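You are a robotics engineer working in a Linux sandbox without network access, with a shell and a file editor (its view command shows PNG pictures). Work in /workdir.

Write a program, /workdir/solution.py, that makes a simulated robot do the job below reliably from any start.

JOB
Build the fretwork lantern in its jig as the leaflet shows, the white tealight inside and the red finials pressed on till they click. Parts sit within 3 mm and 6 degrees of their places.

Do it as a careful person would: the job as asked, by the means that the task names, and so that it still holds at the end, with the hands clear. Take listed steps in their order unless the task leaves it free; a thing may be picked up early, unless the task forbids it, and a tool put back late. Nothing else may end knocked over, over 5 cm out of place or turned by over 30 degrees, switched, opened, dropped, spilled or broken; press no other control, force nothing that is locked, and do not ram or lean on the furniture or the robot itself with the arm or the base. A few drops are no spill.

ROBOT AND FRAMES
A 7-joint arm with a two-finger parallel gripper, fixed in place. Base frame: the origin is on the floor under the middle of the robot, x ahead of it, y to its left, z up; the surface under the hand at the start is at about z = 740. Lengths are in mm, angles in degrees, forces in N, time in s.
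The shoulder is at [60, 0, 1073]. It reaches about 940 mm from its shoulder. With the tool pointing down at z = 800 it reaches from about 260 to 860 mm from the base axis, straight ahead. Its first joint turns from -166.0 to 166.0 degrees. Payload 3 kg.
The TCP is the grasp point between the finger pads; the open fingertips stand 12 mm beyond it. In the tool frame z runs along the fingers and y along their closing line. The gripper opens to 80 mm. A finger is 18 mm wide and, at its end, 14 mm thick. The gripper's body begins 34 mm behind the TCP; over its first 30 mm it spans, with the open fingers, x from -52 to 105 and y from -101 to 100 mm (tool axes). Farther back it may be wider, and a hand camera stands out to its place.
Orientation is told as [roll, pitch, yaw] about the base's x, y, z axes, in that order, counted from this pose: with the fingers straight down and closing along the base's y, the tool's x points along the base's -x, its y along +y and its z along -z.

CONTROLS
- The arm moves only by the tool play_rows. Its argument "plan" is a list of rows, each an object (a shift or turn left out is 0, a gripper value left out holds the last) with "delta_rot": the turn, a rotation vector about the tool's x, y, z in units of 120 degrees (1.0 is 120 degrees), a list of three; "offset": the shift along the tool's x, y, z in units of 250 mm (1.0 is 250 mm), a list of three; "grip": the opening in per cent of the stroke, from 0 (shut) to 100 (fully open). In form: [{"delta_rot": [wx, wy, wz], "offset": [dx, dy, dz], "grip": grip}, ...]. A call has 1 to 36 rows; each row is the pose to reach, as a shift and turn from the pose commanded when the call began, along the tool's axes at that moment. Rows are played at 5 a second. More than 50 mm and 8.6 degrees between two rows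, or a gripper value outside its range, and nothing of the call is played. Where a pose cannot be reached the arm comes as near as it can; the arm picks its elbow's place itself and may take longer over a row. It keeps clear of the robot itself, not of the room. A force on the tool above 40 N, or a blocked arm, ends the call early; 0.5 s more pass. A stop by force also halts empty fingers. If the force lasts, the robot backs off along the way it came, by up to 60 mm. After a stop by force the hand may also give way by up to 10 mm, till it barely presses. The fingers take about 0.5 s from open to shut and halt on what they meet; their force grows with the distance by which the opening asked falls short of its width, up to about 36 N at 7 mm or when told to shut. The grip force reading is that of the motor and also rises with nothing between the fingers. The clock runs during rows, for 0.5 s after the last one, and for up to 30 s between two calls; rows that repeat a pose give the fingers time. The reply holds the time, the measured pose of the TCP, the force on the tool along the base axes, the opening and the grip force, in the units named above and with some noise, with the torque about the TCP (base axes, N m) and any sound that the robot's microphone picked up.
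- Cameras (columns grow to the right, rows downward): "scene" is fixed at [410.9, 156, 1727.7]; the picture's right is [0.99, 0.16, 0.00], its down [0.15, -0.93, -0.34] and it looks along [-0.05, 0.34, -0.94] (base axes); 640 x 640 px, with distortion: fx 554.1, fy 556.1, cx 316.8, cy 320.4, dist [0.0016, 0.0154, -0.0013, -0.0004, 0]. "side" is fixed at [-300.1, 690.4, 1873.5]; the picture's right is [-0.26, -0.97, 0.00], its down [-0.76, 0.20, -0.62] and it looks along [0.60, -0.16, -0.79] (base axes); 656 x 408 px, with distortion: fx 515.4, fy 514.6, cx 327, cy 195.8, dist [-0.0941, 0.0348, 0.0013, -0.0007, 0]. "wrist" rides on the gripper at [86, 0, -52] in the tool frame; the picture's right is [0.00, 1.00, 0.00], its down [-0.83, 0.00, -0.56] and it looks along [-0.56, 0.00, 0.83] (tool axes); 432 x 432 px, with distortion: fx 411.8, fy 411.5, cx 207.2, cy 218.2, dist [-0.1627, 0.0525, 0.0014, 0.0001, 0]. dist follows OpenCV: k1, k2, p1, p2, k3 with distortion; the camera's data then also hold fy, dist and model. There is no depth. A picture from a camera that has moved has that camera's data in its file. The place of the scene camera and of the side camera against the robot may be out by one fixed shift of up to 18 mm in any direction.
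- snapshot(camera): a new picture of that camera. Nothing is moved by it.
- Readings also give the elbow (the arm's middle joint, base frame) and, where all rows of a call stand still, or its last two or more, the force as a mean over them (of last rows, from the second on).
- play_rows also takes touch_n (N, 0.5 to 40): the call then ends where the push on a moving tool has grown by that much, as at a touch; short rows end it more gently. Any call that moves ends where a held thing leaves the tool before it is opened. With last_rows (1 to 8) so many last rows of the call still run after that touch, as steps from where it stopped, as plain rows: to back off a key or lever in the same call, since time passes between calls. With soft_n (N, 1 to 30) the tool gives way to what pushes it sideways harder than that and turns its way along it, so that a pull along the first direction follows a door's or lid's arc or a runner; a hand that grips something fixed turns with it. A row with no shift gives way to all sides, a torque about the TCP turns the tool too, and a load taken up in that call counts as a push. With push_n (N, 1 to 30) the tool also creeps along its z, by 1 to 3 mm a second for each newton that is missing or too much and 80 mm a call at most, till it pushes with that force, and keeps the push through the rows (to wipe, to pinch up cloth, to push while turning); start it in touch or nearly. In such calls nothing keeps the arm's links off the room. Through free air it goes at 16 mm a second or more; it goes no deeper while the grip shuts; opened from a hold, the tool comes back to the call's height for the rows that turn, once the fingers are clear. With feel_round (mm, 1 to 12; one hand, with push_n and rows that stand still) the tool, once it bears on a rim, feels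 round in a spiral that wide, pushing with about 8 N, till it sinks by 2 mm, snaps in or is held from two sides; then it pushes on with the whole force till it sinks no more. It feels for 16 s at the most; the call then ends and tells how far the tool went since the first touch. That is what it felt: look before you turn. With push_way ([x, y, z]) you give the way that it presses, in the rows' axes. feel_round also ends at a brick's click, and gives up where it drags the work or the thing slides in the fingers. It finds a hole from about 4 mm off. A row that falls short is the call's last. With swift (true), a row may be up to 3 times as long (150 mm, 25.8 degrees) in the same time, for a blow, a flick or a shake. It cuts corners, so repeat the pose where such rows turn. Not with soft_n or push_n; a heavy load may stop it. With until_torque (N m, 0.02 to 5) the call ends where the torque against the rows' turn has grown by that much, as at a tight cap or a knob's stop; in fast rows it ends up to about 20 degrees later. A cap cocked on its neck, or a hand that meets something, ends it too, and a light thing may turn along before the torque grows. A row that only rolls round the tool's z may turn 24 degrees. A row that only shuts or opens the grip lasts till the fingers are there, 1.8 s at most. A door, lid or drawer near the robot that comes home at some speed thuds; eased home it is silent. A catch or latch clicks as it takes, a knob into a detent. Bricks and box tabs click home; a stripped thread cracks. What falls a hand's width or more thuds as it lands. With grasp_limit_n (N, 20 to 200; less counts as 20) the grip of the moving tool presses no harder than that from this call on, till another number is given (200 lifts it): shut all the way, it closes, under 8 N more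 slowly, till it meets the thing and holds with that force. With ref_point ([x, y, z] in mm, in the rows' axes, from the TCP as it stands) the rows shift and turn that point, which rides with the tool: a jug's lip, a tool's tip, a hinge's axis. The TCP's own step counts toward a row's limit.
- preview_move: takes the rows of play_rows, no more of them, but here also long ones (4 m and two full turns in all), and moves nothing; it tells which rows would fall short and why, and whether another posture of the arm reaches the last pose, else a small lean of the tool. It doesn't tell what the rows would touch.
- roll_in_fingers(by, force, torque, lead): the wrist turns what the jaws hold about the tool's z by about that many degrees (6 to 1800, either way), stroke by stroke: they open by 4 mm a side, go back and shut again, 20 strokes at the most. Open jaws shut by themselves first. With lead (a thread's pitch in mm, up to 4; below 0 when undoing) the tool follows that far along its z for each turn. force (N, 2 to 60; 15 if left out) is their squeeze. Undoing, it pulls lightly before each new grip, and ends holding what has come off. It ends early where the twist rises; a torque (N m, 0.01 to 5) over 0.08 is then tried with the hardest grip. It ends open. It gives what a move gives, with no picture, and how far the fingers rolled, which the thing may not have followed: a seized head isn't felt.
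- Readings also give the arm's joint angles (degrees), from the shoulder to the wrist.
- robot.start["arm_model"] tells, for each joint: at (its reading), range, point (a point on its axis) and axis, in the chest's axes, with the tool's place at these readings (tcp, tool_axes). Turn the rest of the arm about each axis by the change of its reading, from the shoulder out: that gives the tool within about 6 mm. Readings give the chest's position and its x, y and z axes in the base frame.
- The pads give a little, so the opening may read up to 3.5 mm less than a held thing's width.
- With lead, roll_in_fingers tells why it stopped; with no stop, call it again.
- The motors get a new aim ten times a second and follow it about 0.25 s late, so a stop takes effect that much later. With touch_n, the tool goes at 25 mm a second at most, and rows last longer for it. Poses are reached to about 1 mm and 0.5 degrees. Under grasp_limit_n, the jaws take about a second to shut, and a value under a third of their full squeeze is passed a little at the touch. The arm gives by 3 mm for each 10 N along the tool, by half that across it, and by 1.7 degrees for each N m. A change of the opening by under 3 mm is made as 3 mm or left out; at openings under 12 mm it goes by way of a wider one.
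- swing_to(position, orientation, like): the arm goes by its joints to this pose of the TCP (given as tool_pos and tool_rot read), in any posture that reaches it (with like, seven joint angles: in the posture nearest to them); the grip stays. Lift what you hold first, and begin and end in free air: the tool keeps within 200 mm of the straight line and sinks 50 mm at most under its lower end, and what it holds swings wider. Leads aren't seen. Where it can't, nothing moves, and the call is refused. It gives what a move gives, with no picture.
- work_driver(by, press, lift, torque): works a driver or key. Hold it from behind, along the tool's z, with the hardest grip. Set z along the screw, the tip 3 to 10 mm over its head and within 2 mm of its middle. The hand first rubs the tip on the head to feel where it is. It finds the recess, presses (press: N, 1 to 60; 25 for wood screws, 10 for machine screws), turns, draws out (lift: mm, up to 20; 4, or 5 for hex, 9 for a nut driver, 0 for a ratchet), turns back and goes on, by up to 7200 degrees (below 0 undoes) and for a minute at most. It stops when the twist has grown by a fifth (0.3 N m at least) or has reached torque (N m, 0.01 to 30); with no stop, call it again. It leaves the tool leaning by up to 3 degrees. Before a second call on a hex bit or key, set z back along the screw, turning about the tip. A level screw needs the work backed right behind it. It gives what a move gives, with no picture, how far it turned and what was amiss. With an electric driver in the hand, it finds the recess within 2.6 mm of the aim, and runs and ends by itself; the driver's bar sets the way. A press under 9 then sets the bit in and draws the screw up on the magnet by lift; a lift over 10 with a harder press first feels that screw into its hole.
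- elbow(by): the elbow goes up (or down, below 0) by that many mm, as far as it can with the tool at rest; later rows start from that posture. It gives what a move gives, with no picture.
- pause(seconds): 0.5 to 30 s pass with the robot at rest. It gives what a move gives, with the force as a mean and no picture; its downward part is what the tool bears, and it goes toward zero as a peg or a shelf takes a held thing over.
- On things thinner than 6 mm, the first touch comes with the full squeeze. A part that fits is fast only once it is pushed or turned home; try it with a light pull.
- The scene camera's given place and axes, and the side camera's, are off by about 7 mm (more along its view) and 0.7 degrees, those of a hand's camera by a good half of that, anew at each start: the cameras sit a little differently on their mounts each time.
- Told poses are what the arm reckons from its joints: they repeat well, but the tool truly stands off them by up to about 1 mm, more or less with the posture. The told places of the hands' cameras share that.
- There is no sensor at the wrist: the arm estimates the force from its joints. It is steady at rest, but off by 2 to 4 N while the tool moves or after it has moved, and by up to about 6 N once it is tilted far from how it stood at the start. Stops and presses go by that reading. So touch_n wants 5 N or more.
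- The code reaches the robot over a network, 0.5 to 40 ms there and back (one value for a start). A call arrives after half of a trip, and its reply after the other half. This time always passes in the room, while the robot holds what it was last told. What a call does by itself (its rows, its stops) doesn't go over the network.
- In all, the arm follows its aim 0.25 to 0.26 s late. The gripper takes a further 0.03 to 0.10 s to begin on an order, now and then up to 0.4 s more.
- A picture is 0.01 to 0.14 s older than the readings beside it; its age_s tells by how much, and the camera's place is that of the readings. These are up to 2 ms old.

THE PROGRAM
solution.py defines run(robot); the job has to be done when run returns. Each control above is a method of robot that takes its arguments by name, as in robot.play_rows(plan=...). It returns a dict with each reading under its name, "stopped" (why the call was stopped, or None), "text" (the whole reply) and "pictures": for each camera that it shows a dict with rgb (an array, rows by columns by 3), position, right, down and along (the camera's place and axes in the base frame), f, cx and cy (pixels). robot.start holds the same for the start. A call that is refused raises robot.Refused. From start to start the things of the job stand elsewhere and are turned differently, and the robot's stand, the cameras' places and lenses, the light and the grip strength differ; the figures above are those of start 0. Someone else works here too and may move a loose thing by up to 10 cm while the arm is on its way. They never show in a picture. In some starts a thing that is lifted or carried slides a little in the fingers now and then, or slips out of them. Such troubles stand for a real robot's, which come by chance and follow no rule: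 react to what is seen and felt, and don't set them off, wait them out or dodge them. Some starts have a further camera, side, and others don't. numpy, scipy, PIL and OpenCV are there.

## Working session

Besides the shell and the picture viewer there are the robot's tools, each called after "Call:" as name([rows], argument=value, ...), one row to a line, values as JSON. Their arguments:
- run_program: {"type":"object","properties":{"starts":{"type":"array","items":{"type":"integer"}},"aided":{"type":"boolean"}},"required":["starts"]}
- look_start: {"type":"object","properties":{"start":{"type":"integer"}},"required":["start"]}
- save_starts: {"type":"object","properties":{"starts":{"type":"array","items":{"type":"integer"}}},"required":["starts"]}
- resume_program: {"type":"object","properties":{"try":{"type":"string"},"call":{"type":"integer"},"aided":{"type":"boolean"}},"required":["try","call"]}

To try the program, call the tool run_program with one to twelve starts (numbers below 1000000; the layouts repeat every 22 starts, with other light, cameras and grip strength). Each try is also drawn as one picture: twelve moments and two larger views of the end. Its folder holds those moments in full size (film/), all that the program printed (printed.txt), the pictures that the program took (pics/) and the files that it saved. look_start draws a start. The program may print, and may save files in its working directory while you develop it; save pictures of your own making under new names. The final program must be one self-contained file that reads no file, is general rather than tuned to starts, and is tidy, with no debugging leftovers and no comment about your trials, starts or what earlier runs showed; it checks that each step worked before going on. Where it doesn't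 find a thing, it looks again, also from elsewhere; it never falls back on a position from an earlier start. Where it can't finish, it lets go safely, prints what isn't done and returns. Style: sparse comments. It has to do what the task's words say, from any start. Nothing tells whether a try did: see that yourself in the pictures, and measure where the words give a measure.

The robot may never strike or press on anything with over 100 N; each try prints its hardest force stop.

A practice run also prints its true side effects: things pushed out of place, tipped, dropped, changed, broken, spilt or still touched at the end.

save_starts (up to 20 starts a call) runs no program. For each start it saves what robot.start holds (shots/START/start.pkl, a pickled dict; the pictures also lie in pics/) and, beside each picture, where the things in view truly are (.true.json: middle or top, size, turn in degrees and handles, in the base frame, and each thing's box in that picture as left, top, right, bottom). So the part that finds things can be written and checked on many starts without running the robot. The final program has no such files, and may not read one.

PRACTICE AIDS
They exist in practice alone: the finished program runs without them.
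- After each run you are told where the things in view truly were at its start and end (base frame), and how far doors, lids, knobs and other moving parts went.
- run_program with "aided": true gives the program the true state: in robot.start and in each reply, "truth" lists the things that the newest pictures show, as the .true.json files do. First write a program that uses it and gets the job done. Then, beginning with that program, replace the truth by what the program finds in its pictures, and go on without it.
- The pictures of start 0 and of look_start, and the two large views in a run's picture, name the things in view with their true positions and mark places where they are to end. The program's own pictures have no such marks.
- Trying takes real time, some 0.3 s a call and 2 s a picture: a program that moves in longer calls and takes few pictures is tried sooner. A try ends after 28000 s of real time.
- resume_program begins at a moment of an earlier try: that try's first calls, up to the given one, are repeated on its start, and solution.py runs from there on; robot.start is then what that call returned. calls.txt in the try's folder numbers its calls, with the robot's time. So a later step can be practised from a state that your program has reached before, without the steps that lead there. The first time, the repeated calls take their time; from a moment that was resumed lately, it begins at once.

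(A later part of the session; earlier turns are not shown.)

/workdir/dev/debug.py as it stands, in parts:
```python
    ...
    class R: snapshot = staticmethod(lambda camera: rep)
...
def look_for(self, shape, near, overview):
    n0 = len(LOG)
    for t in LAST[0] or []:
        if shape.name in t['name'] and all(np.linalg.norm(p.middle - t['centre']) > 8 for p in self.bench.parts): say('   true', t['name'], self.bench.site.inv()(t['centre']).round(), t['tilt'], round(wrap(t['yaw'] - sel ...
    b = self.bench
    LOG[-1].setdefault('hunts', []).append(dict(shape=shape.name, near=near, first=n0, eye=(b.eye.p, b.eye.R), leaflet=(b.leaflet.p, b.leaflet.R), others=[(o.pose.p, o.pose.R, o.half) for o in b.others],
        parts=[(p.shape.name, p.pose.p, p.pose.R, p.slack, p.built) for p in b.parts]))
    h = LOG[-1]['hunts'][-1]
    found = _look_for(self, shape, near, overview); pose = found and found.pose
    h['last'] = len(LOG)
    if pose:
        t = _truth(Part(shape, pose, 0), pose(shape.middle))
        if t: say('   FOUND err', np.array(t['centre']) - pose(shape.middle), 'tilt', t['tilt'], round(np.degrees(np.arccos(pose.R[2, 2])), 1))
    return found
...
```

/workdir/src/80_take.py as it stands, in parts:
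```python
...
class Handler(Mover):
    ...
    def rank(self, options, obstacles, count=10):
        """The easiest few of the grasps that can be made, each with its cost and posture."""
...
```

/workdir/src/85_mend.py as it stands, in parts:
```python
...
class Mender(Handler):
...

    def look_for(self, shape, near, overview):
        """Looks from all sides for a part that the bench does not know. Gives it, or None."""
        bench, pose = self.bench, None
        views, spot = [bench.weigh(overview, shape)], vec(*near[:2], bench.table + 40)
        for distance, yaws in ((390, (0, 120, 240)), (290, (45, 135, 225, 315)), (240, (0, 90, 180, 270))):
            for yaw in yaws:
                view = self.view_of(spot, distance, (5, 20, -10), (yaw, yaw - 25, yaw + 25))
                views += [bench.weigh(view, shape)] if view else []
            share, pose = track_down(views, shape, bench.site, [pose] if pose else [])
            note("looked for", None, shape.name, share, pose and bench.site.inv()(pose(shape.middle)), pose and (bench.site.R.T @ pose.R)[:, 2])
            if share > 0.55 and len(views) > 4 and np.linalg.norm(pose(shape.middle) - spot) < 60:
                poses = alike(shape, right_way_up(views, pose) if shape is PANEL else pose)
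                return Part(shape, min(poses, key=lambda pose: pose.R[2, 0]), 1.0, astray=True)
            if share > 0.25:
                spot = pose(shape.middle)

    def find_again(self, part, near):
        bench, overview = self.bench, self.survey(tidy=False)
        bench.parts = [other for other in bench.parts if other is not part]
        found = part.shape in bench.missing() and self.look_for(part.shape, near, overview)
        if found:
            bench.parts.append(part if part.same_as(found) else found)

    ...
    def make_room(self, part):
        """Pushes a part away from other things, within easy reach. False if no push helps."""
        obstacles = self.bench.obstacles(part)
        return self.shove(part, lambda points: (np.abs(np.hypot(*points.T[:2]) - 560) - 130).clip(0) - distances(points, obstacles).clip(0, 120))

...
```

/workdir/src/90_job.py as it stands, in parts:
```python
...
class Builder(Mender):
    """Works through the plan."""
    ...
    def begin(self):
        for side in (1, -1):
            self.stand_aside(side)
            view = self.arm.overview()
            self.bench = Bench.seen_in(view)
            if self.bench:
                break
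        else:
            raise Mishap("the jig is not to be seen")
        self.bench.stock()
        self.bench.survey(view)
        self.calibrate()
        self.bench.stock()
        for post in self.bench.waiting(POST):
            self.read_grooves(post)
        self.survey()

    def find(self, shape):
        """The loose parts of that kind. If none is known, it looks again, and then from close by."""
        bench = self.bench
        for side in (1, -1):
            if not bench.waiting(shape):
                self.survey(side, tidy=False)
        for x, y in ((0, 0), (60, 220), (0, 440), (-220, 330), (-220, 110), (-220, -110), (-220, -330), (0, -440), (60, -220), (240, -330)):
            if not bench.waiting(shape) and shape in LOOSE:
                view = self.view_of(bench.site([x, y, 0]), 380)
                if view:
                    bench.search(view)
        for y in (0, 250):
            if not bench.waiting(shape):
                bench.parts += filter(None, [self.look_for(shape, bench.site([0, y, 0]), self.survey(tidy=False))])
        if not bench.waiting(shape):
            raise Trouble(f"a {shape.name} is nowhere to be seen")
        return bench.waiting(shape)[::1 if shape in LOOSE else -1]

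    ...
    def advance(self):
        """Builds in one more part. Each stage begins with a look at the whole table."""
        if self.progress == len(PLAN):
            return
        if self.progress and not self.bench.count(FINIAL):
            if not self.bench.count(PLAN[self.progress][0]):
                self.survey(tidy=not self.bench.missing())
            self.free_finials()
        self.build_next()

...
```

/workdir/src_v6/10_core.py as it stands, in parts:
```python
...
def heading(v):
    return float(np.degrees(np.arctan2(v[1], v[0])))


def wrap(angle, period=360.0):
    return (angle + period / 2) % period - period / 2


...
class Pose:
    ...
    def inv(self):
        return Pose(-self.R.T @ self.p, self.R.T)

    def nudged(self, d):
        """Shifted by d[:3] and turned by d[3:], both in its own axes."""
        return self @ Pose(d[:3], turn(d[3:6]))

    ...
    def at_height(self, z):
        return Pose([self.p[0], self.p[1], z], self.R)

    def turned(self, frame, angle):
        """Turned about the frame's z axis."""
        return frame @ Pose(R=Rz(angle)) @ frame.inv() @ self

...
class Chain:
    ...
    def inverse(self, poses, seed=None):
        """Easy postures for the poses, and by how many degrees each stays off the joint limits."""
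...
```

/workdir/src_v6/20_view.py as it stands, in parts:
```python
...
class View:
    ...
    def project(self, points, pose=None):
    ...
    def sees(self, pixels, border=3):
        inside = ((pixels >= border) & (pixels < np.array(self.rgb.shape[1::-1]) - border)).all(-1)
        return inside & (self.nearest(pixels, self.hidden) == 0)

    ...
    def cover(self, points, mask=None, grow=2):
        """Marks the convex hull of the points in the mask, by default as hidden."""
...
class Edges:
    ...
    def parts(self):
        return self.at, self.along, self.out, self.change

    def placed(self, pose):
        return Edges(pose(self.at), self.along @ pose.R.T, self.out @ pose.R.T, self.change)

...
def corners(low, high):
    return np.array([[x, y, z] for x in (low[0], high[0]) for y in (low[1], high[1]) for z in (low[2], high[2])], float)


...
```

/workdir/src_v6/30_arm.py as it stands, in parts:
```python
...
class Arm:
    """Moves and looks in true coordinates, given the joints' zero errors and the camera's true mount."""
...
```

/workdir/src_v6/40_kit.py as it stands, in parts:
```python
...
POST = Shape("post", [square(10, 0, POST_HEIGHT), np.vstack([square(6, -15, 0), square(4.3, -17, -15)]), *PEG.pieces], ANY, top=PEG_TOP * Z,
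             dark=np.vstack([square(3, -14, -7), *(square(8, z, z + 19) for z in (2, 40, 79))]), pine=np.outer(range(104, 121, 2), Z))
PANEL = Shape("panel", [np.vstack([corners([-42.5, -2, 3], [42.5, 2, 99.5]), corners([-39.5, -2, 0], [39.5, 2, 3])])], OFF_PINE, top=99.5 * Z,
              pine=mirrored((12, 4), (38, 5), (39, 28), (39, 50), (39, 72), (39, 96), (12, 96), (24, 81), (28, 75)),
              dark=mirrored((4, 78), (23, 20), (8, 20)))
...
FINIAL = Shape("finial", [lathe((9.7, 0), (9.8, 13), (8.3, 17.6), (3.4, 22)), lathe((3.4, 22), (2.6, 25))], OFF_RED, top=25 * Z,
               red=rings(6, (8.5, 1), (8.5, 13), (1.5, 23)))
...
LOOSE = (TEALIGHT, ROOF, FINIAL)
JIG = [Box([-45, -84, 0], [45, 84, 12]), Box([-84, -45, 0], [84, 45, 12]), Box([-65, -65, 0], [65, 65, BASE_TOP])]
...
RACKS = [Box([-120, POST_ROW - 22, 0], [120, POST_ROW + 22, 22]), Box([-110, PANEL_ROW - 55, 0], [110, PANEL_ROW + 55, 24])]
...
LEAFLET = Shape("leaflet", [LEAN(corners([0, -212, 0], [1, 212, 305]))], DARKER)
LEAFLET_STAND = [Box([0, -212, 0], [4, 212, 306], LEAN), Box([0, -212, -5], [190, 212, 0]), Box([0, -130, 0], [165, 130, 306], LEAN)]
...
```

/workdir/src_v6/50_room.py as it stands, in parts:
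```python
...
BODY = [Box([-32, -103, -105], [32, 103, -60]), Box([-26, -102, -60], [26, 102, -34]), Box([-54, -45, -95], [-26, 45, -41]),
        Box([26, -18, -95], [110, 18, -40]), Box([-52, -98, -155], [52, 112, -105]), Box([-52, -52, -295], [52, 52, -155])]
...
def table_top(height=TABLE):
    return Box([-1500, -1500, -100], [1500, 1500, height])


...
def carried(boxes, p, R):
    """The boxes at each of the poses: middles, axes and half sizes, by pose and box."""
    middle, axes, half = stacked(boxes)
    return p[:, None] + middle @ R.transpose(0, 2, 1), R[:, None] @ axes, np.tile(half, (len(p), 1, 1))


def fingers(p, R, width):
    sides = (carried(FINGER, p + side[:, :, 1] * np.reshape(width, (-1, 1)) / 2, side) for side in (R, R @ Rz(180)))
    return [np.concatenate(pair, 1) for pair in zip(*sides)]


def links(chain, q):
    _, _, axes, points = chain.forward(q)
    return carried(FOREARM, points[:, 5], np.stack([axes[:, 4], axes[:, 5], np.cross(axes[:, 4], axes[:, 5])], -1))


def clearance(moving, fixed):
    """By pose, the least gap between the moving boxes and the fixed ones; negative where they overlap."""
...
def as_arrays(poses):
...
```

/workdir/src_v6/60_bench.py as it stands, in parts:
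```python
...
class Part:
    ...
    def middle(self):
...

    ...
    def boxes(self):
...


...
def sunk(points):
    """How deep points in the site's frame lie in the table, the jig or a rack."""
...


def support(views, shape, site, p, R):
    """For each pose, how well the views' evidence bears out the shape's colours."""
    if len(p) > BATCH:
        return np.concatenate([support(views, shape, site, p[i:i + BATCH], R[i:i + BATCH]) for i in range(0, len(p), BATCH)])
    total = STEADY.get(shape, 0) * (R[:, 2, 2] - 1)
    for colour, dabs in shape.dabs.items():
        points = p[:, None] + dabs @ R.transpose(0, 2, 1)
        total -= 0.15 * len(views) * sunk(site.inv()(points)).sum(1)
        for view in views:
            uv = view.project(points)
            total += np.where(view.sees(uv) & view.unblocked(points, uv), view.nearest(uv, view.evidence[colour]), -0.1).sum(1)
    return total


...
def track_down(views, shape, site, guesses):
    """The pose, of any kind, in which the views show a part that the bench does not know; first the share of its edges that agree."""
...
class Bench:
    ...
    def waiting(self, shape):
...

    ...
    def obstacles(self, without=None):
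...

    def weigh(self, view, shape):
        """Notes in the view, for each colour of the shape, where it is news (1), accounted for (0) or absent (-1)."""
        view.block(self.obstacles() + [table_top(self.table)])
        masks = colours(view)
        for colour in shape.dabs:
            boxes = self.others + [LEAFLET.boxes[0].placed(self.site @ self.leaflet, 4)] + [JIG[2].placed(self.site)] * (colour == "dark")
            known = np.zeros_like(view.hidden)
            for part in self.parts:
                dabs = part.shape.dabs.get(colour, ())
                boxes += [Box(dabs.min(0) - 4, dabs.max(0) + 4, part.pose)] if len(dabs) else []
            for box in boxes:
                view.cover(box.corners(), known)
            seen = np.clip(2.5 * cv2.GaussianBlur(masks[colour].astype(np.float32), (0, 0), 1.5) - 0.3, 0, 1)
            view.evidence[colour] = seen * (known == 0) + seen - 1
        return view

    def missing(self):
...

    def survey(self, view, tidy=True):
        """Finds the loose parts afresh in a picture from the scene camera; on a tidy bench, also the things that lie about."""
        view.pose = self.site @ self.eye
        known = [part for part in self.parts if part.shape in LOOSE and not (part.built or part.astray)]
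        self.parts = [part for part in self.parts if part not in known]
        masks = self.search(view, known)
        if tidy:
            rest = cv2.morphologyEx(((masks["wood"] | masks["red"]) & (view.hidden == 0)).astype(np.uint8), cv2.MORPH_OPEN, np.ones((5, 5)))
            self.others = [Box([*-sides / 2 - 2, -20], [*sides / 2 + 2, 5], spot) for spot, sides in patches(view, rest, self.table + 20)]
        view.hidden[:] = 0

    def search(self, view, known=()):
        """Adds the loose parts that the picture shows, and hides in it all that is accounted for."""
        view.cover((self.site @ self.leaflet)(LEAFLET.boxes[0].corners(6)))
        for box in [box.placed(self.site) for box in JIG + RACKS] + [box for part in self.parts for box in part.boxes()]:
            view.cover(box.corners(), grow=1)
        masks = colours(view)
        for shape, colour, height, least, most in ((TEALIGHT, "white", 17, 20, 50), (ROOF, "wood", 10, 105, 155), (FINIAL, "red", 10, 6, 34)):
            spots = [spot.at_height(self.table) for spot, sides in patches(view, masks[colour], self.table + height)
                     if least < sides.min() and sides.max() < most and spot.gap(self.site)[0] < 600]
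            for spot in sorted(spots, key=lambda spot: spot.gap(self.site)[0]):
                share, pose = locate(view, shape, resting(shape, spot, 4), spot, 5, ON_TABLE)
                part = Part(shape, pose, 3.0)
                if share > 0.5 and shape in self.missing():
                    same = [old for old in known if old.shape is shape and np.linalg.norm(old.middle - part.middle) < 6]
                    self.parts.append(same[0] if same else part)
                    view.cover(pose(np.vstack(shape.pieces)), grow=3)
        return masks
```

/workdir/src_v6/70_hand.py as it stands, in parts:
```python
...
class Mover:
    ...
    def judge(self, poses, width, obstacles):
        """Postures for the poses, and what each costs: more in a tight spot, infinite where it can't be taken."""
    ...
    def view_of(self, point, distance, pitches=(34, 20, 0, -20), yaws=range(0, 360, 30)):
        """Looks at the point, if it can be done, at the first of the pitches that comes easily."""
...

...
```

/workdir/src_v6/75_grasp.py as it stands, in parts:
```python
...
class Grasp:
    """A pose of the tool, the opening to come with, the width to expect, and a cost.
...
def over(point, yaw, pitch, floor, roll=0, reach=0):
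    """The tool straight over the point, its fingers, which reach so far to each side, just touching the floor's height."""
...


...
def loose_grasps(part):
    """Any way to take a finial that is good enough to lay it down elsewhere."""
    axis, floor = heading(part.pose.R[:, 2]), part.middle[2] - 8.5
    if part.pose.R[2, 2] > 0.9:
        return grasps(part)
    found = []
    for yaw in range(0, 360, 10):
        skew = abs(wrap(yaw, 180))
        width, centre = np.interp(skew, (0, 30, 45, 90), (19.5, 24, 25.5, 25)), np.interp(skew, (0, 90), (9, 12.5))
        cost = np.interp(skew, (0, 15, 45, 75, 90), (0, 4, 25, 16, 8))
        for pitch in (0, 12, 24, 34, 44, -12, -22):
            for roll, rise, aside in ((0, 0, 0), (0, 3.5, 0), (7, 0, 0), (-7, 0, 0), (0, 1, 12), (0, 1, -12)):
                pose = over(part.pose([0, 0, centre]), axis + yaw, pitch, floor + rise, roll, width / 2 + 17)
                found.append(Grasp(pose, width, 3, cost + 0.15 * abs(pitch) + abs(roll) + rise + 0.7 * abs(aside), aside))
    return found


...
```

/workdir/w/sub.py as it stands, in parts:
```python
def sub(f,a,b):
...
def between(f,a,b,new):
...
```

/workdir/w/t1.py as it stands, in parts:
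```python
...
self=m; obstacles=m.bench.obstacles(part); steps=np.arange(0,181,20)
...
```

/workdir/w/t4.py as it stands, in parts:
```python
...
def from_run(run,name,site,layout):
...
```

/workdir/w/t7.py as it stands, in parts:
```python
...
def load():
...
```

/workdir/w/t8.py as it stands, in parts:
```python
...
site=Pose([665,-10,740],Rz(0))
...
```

View /workdir/w/m.png

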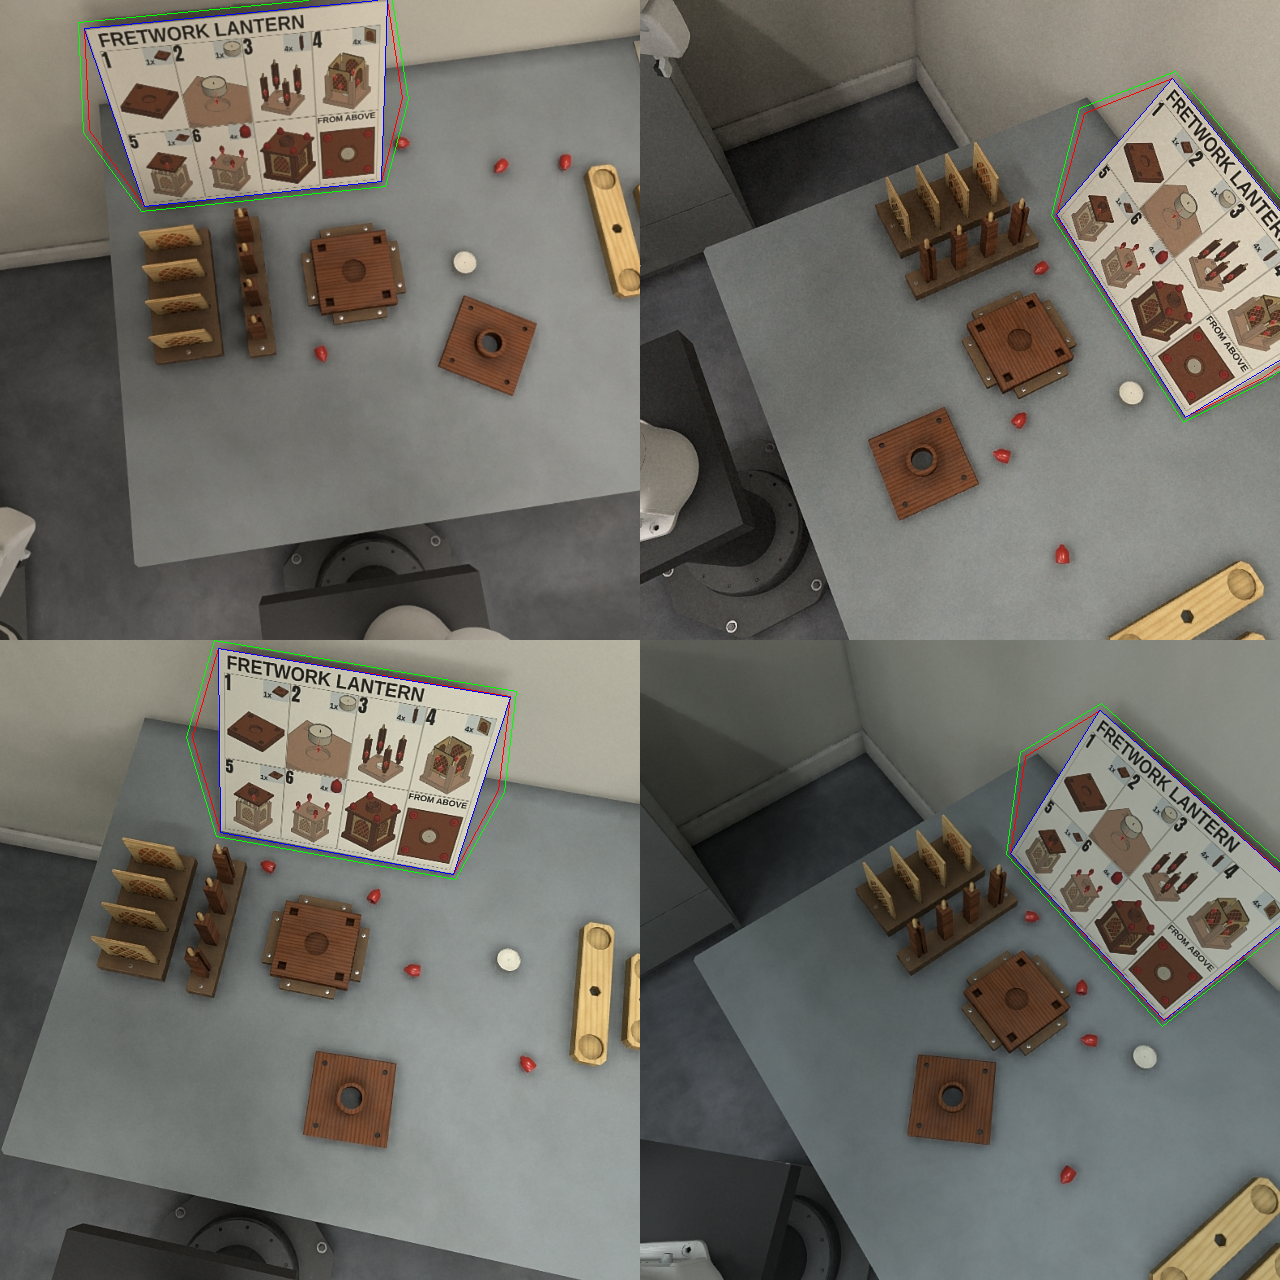

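```bash
cd /workdir && cp -r src src_v7 && cat > w/ed.py <<'E'
from sub import *
sub('60_bench.py',"        total -= 0.15 * len(views) * sunk(site.inv()(points)).sum(1)\n","        total -= 0.15 * len(views) * sunk(site.inv()(points)).sum(1) * (np.abs(R[:, 2, 2]) < 0.95 if shape in (POST, PANEL) else 1)\n")
sub('60_bench.py',"[LEAFLET.boxes[0].placed(self.site @ self.leaflet, 4)]","[LEAFLET_STAND[0].placed(self.site @ self.leaflet, 6)]")
sub('60_bench.py',"        view.cover((self.site @ self.leaflet)(LEAFLET.boxes[0].corners(6)))\n        for box in [box.placed(self.site) for box in JIG + RACKS] + [box for part in self.parts for box in part.boxes()]:\n",
"        view.cover((self.site @ self.leaflet)(LEAFLET_STAND[0].corners()))\n        for box in [box.placed(self.site) for box in JIG + RACKS] + [box for part in self.parts for box in part.boxes()]:\n")
sub('60_bench.py','((masks["wood"] | masks["red"]) & (view.hidden == 0))','(masks["wood"] & (view.hidden == 0))')
sub('85_mend.py','def look_for(self, shape, near, overview):','def look_for(self, shape, near, overview, guesses=()):')
sub('85_mend.py','track_down(views, shape, bench.site, [pose] if pose else [])','track_down(views, shape, bench.site, [*guesses, *filter(None, [pose])])')
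sub('85_mend.py','self.look_for(part.shape, near, overview)','self.look_for(part.shape, near, overview, [part.pose])')
E
cd w && python3 ed.py && cd .. && sed -i 's/def look_for(self, shape, near, overview):/def look_for(self, shape, near, overview, *g):/; s/_look_for(self, shape, near, overview)/_look_for(self, shape, near, overview, *g)/' dev/debug.py && cat w/env.py && ./mk && python3 w/t7.py && python3 w/t8.py
```

```text
import glob,pickle,sys,os
import numpy as np
np.set_printoptions(suppress=True,precision=2,linewidth=180)
for _f in sorted(glob.glob('/workdir/src/*.py')): exec(compile(open(_f).read(),_f,'exec'))
from mont import mont
def ortho(v,o,ex,ey,w,h,res,grid=0):
    A,B=np.meshgrid(np.arange(-w,w+1e-6,res),np.arange(-h,h+1e-6,res))
    uv=v.project(np.array(o,float)+A[...,None]*ex+B[...,None]*ey).astype(np.float32)
    im=cv2.remap(v.rgb,uv[...,0],uv[...,1],cv2.INTER_CUBIC)
    if grid:
        g=(np.abs((A+grid/2)%grid-grid/2)<res/2+1e-6)&(np.abs((B+grid/2)%grid-grid/2)<res*2.5)|(np.abs((B+grid/2)%grid-grid/2)<res/2+1e-6)&(np.abs((A+grid/2)%grid-grid/2)<res*2.5)
        im[g]=(0,255,255)
    return im
def note(*a): pass
1782 solution.py
4 0.68 [-28. 290.  53.] [0. 0. 1.] | true [-28. 290.  54.] support true/found [44. 44.] guess 0.68
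8 0.7 [-28. 289.  55.] [-0. -0.  1.] | true [-28. 290.  54.] support true/found [65. 68.] guess 0.7
035_start102 leaflet [166.1 134.1  -0. ] -1.8 finial [ 223.8 -124.1    9.8] -109 [(array([  60., -509.]), array([ 6., 22.])), (array([   6., -457.]), array([120.,  32.]))]
  feasible 3
   [ 232. -132.   17.] [ 0.53  0.45 -0.72] [ 0.65 -0.76  0.  ] cost 30 tips 11.8 body 4.7 9.2 spare 14.0 wr 40.0
   [ 224. -123.   19.] [ 0.44  0.54 -0.71] [ 0.71 -0.7  -0.09] cost 28 tips 14.5 body 3.5 6.5 spare 7.0 wr 40.0
   [ 224. -124.   19.] [ 0.53  0.46 -0.71] [ 0.58 -0.81 -0.09] cost 35 tips 11.0 body 3.3 6.5 spare 22.0 wr 40.0
   [ 224. -123.   16.] [ 0.53  0.45 -0.72] [ 0.65 -0.76  0.  ] cost 21 tips 12.1 body -1.9 8.2 spare 21.0 wr 40.0
   True ['[0fi(224,-124) c30]']
033_start80 leaflet [167.4 134.3  -0. ] -1.8 finial [ 225.2 -124.8    9.8] -108 [(array([  10., -520.]), array([25., 82.])), (array([   7., -459.]), array([121.,  31.]))]
  feasible 2
   [ 233. -133.   17.] [ 0.52  0.46 -0.72] [ 0.66 -0.75  0.  ] cost 30 tips 12.9 body 5.8 9.2 spare 11.0 wr 40.0
   [ 225. -124.   19.] [ 0.52  0.46 -0.71] [ 0.59 -0.8  -0.09] cost 35 tips 12.0 body 4.4 6.5 spare 20.0 wr 40.0
   [ 225. -124.   19.] [ 0.43  0.55 -0.71] [ 0.72 -0.69 -0.09] cost 28 tips 15.8 body 3.7 6.5 spare 0.0 wr 40.0
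   [ 225. -124.   20.] [ 0.59  0.36 -0.72] [ 0.52 -0.85  0.  ] cost 32 tips 9.8 body -1.5 11.7 spare 25.0 wr 40.0
   True ['[0fi(225,-125) c30]']
034_start14 leaflet [168.9 134.6  -0. ] -1.7 finial [ 226.4 -124.5    9.8] -107 [(array([   7., -458.]), array([ 32., 122.]))]
  feasible 2
   [ 227. -124.   19.] [ 0.51  0.48 -0.71] [ 0.61 -0.78 -0.09] cost 35 tips 12.0 body 6.1 6.5 spare 17.0 wr 40.0
   [ 235. -132.   17.] [ 0.51  0.48 -0.72] [ 0.68 -0.73  0.  ] cost 30 tips 12.9 body 7.6 9.2 spare 6.0 wr 40.0
   [ 227. -124.   20.] [ 0.58  0.38 -0.72] [ 0.55 -0.84 -0.  ] cost 32 tips 10.0 body 0.3 11.7 spare 25.0 wr 40.0
   [ 233. -134.   17.] [ 0.58  0.38 -0.72] [ 0.55 -0.84 -0.  ] cost 38 tips 10.5 body -0.8 9.2 spare 20.0 wr 40.0
   True ['[0fi(226,-124) c30]']
```

```bash
cd /workdir && cat > w/t11.py <<'E'
from t8 import *
import copy
rng=np.random.default_rng(0)
run='035_start102'
f=sorted(glob.glob(f'runs/{run}/pics/0*_scene.png'))[1].split('/')[-1][:-4]
m=from_run(run,f,site,14); b=m.bench
fin=min(b.waiting(FINIAL),key=lambda p:np.linalg.norm(p.middle[:2]-(891,-135)))
P0,L0=fin.pose,b.leaflet
res=[]
for k in range(30):
    c=Pose(P0(FINIAL.middle)).at_height(740)
    fin.pose=P0.turned(c,rng.normal()*5)+np.r_[rng.normal(size=2)*1.5,0]; b.leaflet=L0.nudged([*rng.normal(size=2)*2,0,0,0,rng.normal()*0.3])
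    r=m.rank(loose_grasps(fin),b.obstacles(fin)); EV.clear()
    keep=fin.pose
    ok=bool(r) or m.make_room(fin); m.tried=[]
    print(k,len(r),ok,EV)
E
python3 w/t11.py; for s in 14; do python3 - <<'E'
import json,glob
for f in sorted(glob.glob('/workdir/shots/14/pics/*scene*.true.json')):
    for t in json.load(open(f)): print(t if 'fin' in t['name'] or 'leaf' in t['name'] else t['name'])
E
done
```

```text
0 2 True []
1 1 True []
2 1 True []
3 2 True []
4 2 True []
5 1 True []
6 1 True []
7 4 True []
8 1 True []
9 2 True []
10 1 True []
11 1 True []
12 2 True []
13 0 False []
14 2 True []
15 1 True []
16 3 True []
17 0 False []
18 2 True []
19 2 True []
20 2 True []
21 2 True []
22 2 True []
23 1 True []
24 2 True []
25 1 True []
26 2 True []
27 1 True []
28 2 True []
29 2 True []Traceback (most recent call last):
  File "<stdin>", line 3, in <module>
TypeError: string indices must be integers, not 'str'
```

```bash
cd /workdir && cat > w/t12.py <<'E'
from t8 import *
rng=np.random.default_rng(0)
run='035_start102'
f=sorted(glob.glob(f'runs/{run}/pics/0*_scene.png'))[1].split('/')[-1][:-4]
m=from_run(run,f,site,14); b=m.bench
part=fin=min(b.waiting(FINIAL),key=lambda p:np.linalg.norm(p.middle[:2]-(891,-135)))
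axis, floor = heading(part.pose.R[:, 2]), part.middle[2] - 8.5
G=[];A=[]
for k in range(12000):
    yaw=rng.uniform(110,190); pitch=rng.uniform(25,55); roll=rng.uniform(-15,15); rise=rng.uniform(0,4); aside=rng.choice([0,12,-12])
    skew = abs(wrap(yaw, 180))
    width, centre = np.interp(skew, (0, 30, 45, 90), (19.5, 24, 25.5, 25)), np.interp(skew, (0, 90), (9, 12.5))
    if k%2: yaw+=180
    G.append(Grasp(over(part.pose([0, 0, centre]), axis + yaw, pitch, floor + rise, roll, width / 2 + 17), width, 3, 0, aside)); A.append((yaw,pitch,roll,rise,aside))
A=np.array(A); obs=b.obstacles(part)
p,R=as_arrays([g.pose for g in G]); T=table_top(m.bench.table)
tips=clearance(fingers(p,R,[g.opening for g in G]),obs); body=clearance(carried(BODY,p,R),obs); bt=clearance(carried(BODY,p,R),[T])
q,spare=m.arm.chain.inverse([g.pose for g in G]); wr=clearance(links(m.arm.chain,q),obs+[T])
mg=np.min([tips-0.8,body-2.5,bt-2.5,spare-4,wr-5],0); print((mg>0).sum())
for i in np.argsort(-mg)[:25]: print(A[i].round(1),mg[i].round(1),body[i].round(1),bt[i].round(1),spare[i].round(),p[i,2].round(1)-740)
print('no roll')
for i in [i for i in np.argsort(-mg) if abs(A[i,2])<2][:10]: print(A[i].round(1),mg[i].round(1),body[i].round(1),bt[i].round(1),spare[i].round(),p[i,2].round(1)-740)
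E
python3 w/t12.py
```

```text
81
[324.6  40.4  -9.2   3.1   0. ] 5.4 7.9 13.2 10.0 22.799999999999955
[324.   44.   -8.2   2.6   0. ] 5.3 7.8 8.7 16.0 21.700000000000045
[320.4  44.2  -9.2   4.    0. ] 5.1 7.6 9.6 19.0 23.399999999999977
[320.4  46.   -9.6   3.9   0. ] 4.8 9.2 7.3 19.0 23.299999999999955
[316.7  43.1 -13.9   1.8   0. ] 4.8 8.1 7.3 15.0 23.0
[326.8  45.9  -5.3   3.3  12. ] 4.7 9.5 7.3 9.0 20.5
[323.9  43.5  -6.9   3.4  12. ] 4.4 7.4 9.5 8.0 21.0
[322.5  44.5  -6.9   3.4  12. ] 4.4 6.9 8.3 12.0 21.0
[317.9  45.2 -13.6   3.7   0. ] 4.2 10.9 6.7 15.0 24.5
[325.8  42.8  -7.6   0.1   0. ] 4.2 6.7 7.8 13.0 19.0
[316.6  42.9 -11.7   3.   12. ] 3.5 6.0 7.6 10.0 21.600000000000023
[322.1  45.8  -9.    3.4  12. ] 3.4 9.6 5.9 8.0 21.299999999999955
[324.3  41.5  -7.7   0.5   0. ] 3.4 5.9 9.7 14.0 19.600000000000023
[331.8  45.8   2.5   1.8  12. ] 3.3 5.8 7.6 17.0 19.100000000000023
[334.5  48.9   0.2   3.6  12. ] 3.3 6.8 5.8 9.0 19.700000000000045
[322.4  44.7  -6.    2.8   0. ] 3.2 5.7 8.8 21.0 21.100000000000023
[330.   48.8   2.9   3.5  12. ] 3.1 6.4 5.6 20.0 20.799999999999955
[325.6  40.1  -6.9   1.6   0. ] 3.1 5.6 12.8 14.0 20.5
[330.3  41.9  -2.4   3.7  12. ] 2.7 7.0 13.4 7.0 20.399999999999977
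[325.6  49.3  -1.5   3.8  12. ] 2.6 6.9 5.1 19.0 20.0
[312.3  45.6 -13.3   2.2   0. ] 2.5 5.9 5.0 22.0 22.899999999999977
[317.2  43.5 -11.5   0.9  12. ] 2.4 5.8 4.9 10.0 19.399999999999977
[321.   48.2  -3.7   3.7  12. ] 2.4 4.9 5.6 21.0 20.5
[322.8  39.4  -8.9   1.2   0. ] 2.3 4.8 12.6 13.0 20.899999999999977
[325.1  45.6  -8.7   0.6   0. ] 2.2 7.9 4.7 14.0 19.700000000000045
no roll
[334.5  48.9   0.2   3.6  12. ] 3.3 6.8 5.8 9.0 19.700000000000045
[325.6  49.3  -1.5   3.8  12. ] 2.6 6.9 5.1 19.0 20.0
[333.6  42.7  -0.4   0.1  12. ] 0.5 6.7 9.7 5.0 16.399999999999977
[334.3  49.3   1.8   1.2  12. ] 0.3 6.5 2.8 12.0 17.899999999999977
[322.3  49.4  -0.9   1.6  12. ] 0.2 2.7 2.9 22.0 17.700000000000045
[336.2  41.6   1.8   0.2  12. ] -0.3 2.2 11.2 6.0 17.399999999999977
[321.3  47.6  -1.8   2.4   0. ] -0.3 2.2 5.8 24.0 19.0
[323.9  44.5  -1.    3.7  12. ] -0.3 2.2 11.0 20.0 20.100000000000023
[323.   48.3   0.2   2.8  12. ] -0.3 2.2 5.8 23.0 18.899999999999977
[333.3  49.9  -0.1   1.1  12. ] -0.4 8.8 2.1 10.0 17.0
```

```bash
cd /workdir && cat > w/t13.py <<'E'
from t8 import *
run='035_start102'
f=sorted(glob.glob(f'runs/{run}/pics/0*_scene.png'))[1].split('/')[-1][:-4]
m=from_run(run,f,site,14); b=m.bench
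fin=min(b.waiting(FINIAL),key=lambda p:np.linalg.norm(p.middle[:2]-(891,-135)))
P0,L0=fin.pose,b.leaflet
def lg(part,step,pitches,opts):
    axis, floor = heading(part.pose.R[:, 2]), part.middle[2] - 8.5
    found = []
    for yaw in range(0, 360, step):
        skew = abs(wrap(yaw, 180))
        width, centre = np.interp(skew, (0, 30, 45, 90), (19.5, 24, 25.5, 25)), np.interp(skew, (0, 90), (9, 12.5))
        for pitch in pitches:
            for roll, rise, aside in opts:
                found.append(Grasp(over(part.pose([0, 0, centre]), axis + yaw, pitch, floor + rise, roll, width / 2 + 17), width, 3, 0, aside))
    return found
O=((0, 0, 0), (0, 3.5, 0), (7, 0, 0), (-7, 0, 0), (0, 1, 12), (0, 1, -12))
O2=((0, 0, 0), (0, 3.5, 0), (7, 0, 0), (-7, 0, 0), (0, 2.5, 12), (0, 2.5, -12))
for name,args in dict(now=(10,(34,44),O),p=(10,(32,39,45),O),fine=(5,(34,44),O),finep=(5,(32,39,45),O),o2=(10,(34,44),O2),o2p=(10,(32,40,46),O2)).items():
    rng=np.random.default_rng(0); n=[]
    for k in range(60):
        c=Pose(P0(FINIAL.middle)).at_height(740)
        fin.pose=P0.turned(c,rng.normal()*5)+np.r_[rng.normal(size=2)*1.5,0]; b.leaflet=L0.nudged([*rng.normal(size=2)*2,0,0,0,rng.normal()*0.3])
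        G=lg(fin,*args)
        n.append(np.isfinite(m.judge([g.pose for g in G],[g.opening for g in G],b.obstacles(fin))[1]).sum())
    print(name,np.bincount(n))
E
python3 w/t13.py
```

```text
now [ 2 26 22  7  3]
p [ 1 11 21 14  9  2  2]
fine [ 0  6 12 18 10  9  2  3]
finep [ 0  4  7  7 11  8 10  1  3  6  3]
o2 [ 1 19 28  8  4]
o2p [ 1  6 19 12 10  9  1  2]
```

```bash
cd /workdir && cat > w/ed.py <<'E'
from sub import *
sub('75_grasp.py',"    for yaw in range(0, 360, 10):\n        skew","    for yaw in range(0, 360, 5):\n        skew")
E
cd w && python3 ed.py && cd .. && time python3 w/dry.py "[14,19,10]"; git diff --no-index --stat src_v7 src | tail -5; cat w/strays.py | head -40; cat w/hunt2.py | head -50
```

```text
14 14 1 14 [1fi(227,-124) c30] [1fi(147,-406) c18] [13fi(-131,74) c2] 39
19 14 2 14 [1fi(107,-49) c4] [1fi(123,108) c34] [13fi(54,-128) c4] 37
10 14 1 14 [11fi(-63,-117) c4] [12fi(100,104) c2] [13fi(-115,-154) c5] 35
# dry put_right on synthetic strays: strays.py shape layouts n
import dry,sys,time,collections
from dry import *
shape=SH[sys.argv[1]]; rng=np.random.default_rng(int(sys.argv[4]) if len(sys.argv)>4 else 0); C=collections.Counter()
for s in eval(sys.argv[2]):
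    for _ in range(int(sys.argv[3])):
        m=make(s); b=m.bench; k=rng.integers(4)
        # build up to the k-th part of the shape
        def built(part,pose): part.pose,part.built,part.slack=pose,True,0.5
        built(b.waiting(TEALIGHT)[0],m.places([0,0,RECESS],[0])[0])
        for kk in (1,0,2,3)[:k if shape is POST else 4]: built(b.waiting(POST)[-1],m.places([CORNERS[kk][0]*SPAN,CORNERS[kk][1]*SPAN,BASE_TOP],[90*kk])[0])
        for yaw in (-90,0,180,90)[:0 if shape is POST else k if shape is PANEL else 4]: built(b.waiting(PANEL)[-1],m.places(Rz(yaw)@vec(SPAN,0,BASE_TOP),[yaw+90])[0])
        if shape is FINIAL: built(b.waiting(ROOF)[0],m.places([0,0,122],[0])[0])
        part=b.waiting(shape)[-1]; part.astray=True
        while True:
            rest=AT_REST[shape] if shape is not PANEL else Pose([0,50,2],turn(90*X))
            if len(sys.argv)>5 and sys.argv[5]=='up': rest=[AT_REST[PANEL],Pose(),Pose([0,0,99.5],turn(180*Y))][rng.integers(3)]
            part.pose=b.site@Pose([rng.uniform(-220,170),rng.uniform(-150,340),0],Rz(rng.uniform(0,360)))@rest
            if clearance(carried(shape.boxes,*as_arrays([part.pose])),b.obstacles(part))[0]>0: break
        at=b.site.inv()(part.middle).round(); yaw=round(heading((b.site.R.T@part.pose.R)[:,2])); EV.clear(); t0=time.time()
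        go(m,{POST:2,PANEL:3}.get(shape,5)); C[part.built]+=1
        if not part.built or len(sys.argv)>6: print(s,k,at,yaw,part.built,' '.join(e for e in EV if 'NO]' not in e)[:300],round(time.time()-t0),flush=True)
print(C)
from hunt import *
import time, multiprocessing as mp
OUT=[]
import env
def note(what,part,*a): OUT.append(a)
env.note=note
def job(r):
    res=[]
    for k,(b,shape,views,t,i) in enumerate(hunts(r)):
        if len(sys.argv)>2 and shape.name not in sys.argv[2]: continue
        for v in views: b.weigh(v,shape)
        pose=None; s=f'{r[:11]} {k} {shape.name} n{len(views)} true {b.site.inv()(t["centre"]).round() if t else None} {t and t["tilt"]}'
        for vs in (views[:4],views):
            t0=time.time(); share,pose=track_down(vs,shape,b.site,[pose] if pose else [])
            if pose and t: s+=f' | sc {OUT[-1][0][0]:.0f} sh {share:.2f} err {np.linalg.norm(np.array(t["centre"])-pose(shape.middle+(2.5*Z if shape is POST else 0))):.1f} tilt {np.degrees(np.arccos(pose.R[2,2])):.0f} {time.time()-t0:.0f}s'
            else: s+=f' | none {share:.2f}'
        res.append(s)
    return res
if __name__=='__main__':
    runs=[os.path.basename(d)+'/' for d in sorted(glob.glob('/workdir/runs/'+sys.argv[1]))]
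    with mp.Pool(os.cpu_count()) as P:
        for res in P.imap(job,runs):
            for s in res: print(s,flush=True)
real	1m51.937s
user	1m50.081s
sys	0m1.260s
bash: git: command not found
```

```bash
cd /workdir && cat > w/ed.py <<'E'
from sub import *
sub('60_bench.py',"""        masks = self.search(view, known)
        if tidy:
""","""        masks = self.search(view, known)
        for part in known:
            hidden = not view.sees(view.project(part.boxes()[0].corners())).all()
            if hidden and part not in self.parts and part.shape in self.missing():
                self.parts.append(part)
        if tidy:
""")
sub('60_bench.py',"""                    self.parts.append(same[0] if same else part)
""","""                    self.parts.append(same[0] if same else part)
                    self.others = [box for box in self.others if np.linalg.norm(box.pose.p - part.middle) > 30]
""")
between('90_job.py',"        self.survey()\n\n    def find(","        for y in (0, 250):",'''        self.survey()

    def comb(self):
        """Looks over the table from close by as long as a loose part is missing."""
        for x, y in ((110, 0), (60, 220), (0, 440), (-220, 330), (-220, 110), (-220, -110), (-220, -330), (0, -440), (60, -220), (240, -330)):
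            view = set(LOOSE) & set(self.bench.missing()) and self.view_of(self.bench.site([x, y, 0]), 380)
            if view:
                self.bench.search(view)

    def find(self, shape):
        """The loose parts of that kind. If none is known, it looks again, and then from close by."""
        bench = self.bench
        for side in (1, -1):
            if not bench.waiting(shape):
                self.survey(side, tidy=False)
        if not bench.waiting(shape):
            self.comb()
''')
sub('90_job.py',"""                self.survey(tidy=not self.bench.missing())
""","""                self.survey(tidy=not self.bench.missing())
                self.comb()
""")
E
cd w && python3 ed.py && cd .. && sed -n 25,70p src/90_job.py; cat dev/t1.py dev/e9.py dev/drop.py dev/p4.py; ls dev; grep -l "comb\|search" dev/*
```

```text
    def progress(self):
        return sum(part.built for part in self.bench.parts) if self.bench else 0

    def begin(self):
        for side in (1, -1):
            self.stand_aside(side)
            view = self.arm.overview()
            self.bench = Bench.seen_in(view)
            if self.bench:
                break
        else:
            raise Mishap("the jig is not to be seen")
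        self.bench.stock()
        self.bench.survey(view)
        self.calibrate()
        self.bench.stock()
        for post in self.bench.waiting(POST):
            self.read_grooves(post)
        self.survey()

    def comb(self):
        """Looks over the table from close by as long as a loose part is missing."""
        for x, y in ((110, 0), (60, 220), (0, 440), (-220, 330), (-220, 110), (-220, -110), (-220, -330), (0, -440), (60, -220), (240, -330)):
            view = set(LOOSE) & set(self.bench.missing()) and self.view_of(self.bench.site([x, y, 0]), 380)
            if view:
                self.bench.search(view)

    def find(self, shape):
        """The loose parts of that kind. If none is known, it looks again, and then from close by."""
        bench = self.bench
        for side in (1, -1):
            if not bench.waiting(shape):
                self.survey(side, tidy=False)
        if not bench.waiting(shape):
            self.comb()
        for y in (0, 250):
            if not bench.waiting(shape):
                bench.parts += filter(None, [self.look_for(shape, bench.site([0, y, 0]), self.survey(tidy=False))])
        if not bench.waiting(shape):
            raise Trouble(f"a {shape.name} is nowhere to be seen")
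        return bench.waiting(shape)[::1 if shape in LOOSE else -1]

    def take_down(self, part):
        """Takes the lantern apart again until a part beside it can be moved. False if there is no point in that."""
        bench = self.bench
        if self.progress < 2 or bench.count(FINIAL) or part in self.hopeless or np.linalg.norm(part.middle - bench.base.p) > 250:
_adv = Builder.advance
DONE = [0]
def advance(self):
    if self.progress == 10 and not DONE[0]:
        DONE[0] = 1
        fake = Part(FINIAL, self.bench.base, 0); pr = self.put_right
        self.put_right = lambda part: (self.progress <= 1) if part is fake else pr(part)
        self.take_down(fake); say('TAKEN DOWN to', self.progress)
    _adv(self)
Builder.advance = advance
import sys
_travel = Mover.travel
DROPPLAN = {}
def travel(self, goal, like=None, detour=True):
    if self.held and DROPPLAN.get(self.held.shape) and not self.held.astray and like is not None and sys._getframe(2).f_code.co_name == 'build_in' and sys._getframe(1).f_code.co_name == 'put_in':
        u = DROPPLAN[self.held.shape].pop(0)
        if u is not None:
            drop_in_transit(self, goal, like, u)
            raise Mishap('dropped (dev)')
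    return _travel(self, goal, like, detour)
Mover.travel = travel
def _run(robot):
    b = Builder(robot); rng = np.random.default_rng(int(abs(robot.start['tool_pos'][0] * 10) + abs(robot.start['tool_pos'][1] * 1000)))
    U = lambda: rng.uniform(0.02, 0.98)
    DROPPLAN.update(DROPS(rng, U))
    say({k.name: v for k, v in DROPPLAN.items()})
    try:
        b.persist(b.begin)
        for _ in range(40):
            if b.progress < (0, 0, 1, 5, 9, 10, 14)[UPTO]: b.persist(b.advance)
    except Trouble as e:
        say('TROUBLE', b.progress, e); print('TROUBLE', b.progress, e)
    b.let_go(); b.stand_aside()
RNG = [None]
def drop_in_transit(b, goal, like, u):
    arm = b.arm; (first, last), postures = b.route(goal, like)
    P = [arm.pose.toward(first, t) for t in np.linspace(0, 1, 7)[1:]]
    q = np.linspace(postures[1], postures[-2], max(14, int(np.abs(postures[1] - postures[-2]).max() / 7)))
    P += [Pose(p, R) for p, R in zip(*arm.chain.forward(q)[:2])][1:] + [last.toward(goal, t) for t in np.linspace(0, 1, 4)[1:]] + [goal] * 2
    k = int(u * (len(P) - 2)); P = P[:k + 2]; w = arm.width
    Q, prev = [], arm.aim
    for p in P:
        d, a = prev.gap(p); n = int(max(d / 45, a / 8)) + 1
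        Q += [prev.toward(p, (i + 1) / n) for i in range(n)]; prev = p
    P = Q; k = len(P) - 2
    while len(P) > 30:
        arm.play(P[:20]); P = P[20:]; k -= 20
    back = arm.aim.inv()
    rows = [{"offset": (d.p / 250).tolist(), "delta_rot": (turn_of(d.R) / 120).tolist()} for d in (back @ p for p in P)]
    for r in rows[k:]: r['grip'] = (w + 8) / 0.8
    arm.read(arm.robot.play_rows(plan=rows)); arm.aim = arm.pose
    say('DROP', b.held.shape.name, round(u, 2), 'at', b.bench.site.inv()(arm.pose.p))
    arm.grip(0)
UPTO = 4
def DROPS(rng, U):
    V = lambda: rng.uniform(0.05, 0.45)
    return {POST: [None] * rng.integers(4) + [V()], PANEL: [None] * rng.integers(4) + [V()]}
debug.py
drop.py
e1.py
e2.py
e3.py
e4.py
e5.py
e6.py
e7.py
e8.py
e9.py
f1.py
f2.py
lib0.py
p1.py
p2.py
p3.py
p4.py
res.py
t1.py
```

```bash
cd /workdir && cat > dev/t2.py <<'E'
# the scene camera is made blind to the two finials nearest the jig (at their first places)
_ov = Arm.overview
BLIND = []
def overview(self, camera='scene'):
    v = _ov(self, camera); b = B[0].bench
    if b and not BLIND:
        BLIND.extend(sorted((p.middle for p in b.waiting(FINIAL)), key=lambda m: np.linalg.norm(m - b.site.p))[:2])
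        b.parts = [p for p in b.parts if p.shape is not FINIAL]
    for m in BLIND:
        u, w = v.project(m, b.site @ b.eye).astype(int)
        v.smooth[w - 12:w + 13, u - 12:u + 13] = np.median(v.smooth.reshape(-1, 3), 0)
    return v
Arm.overview = overview
_comb = Builder.comb
def comb(self):
    say('comb', [s.name for s in self.bench.missing()], self.arm.reply['clock']); _comb(self)
    say('combed', [s.name for s in self.bench.missing()], self.arm.reply['clock'], [self.bench.site.inv()(p.middle).round() for p in self.bench.waiting(FINIAL)])
Builder.comb = comb
E
./mk dev/t2.py; cat w/sum.sh
```

```text
1810 solution.py
#!/bin/bash
# summary of a batch
for d in /workdir/runs/$1_start*; do echo "== $(basename $d) $(grep -c ' check ' $d/notes.txt) checks, end $(tail -1 $d/notes.txt | cut -c1-7)"; grep -h "DROP\|MISHAP\|TROUBLE\|   true\|Traceback\|Error\| push \|at wall\|REFUSED" $d/notes.txt | grep -v "dropped (dev)" | sed 's/ z [0-9.]* F .*//; s/; the commanded pose.*//; s/  */ /g' | cut -c1-90 | tr '\n' '|' | cut -c1-${2:-700}; echo; done
```

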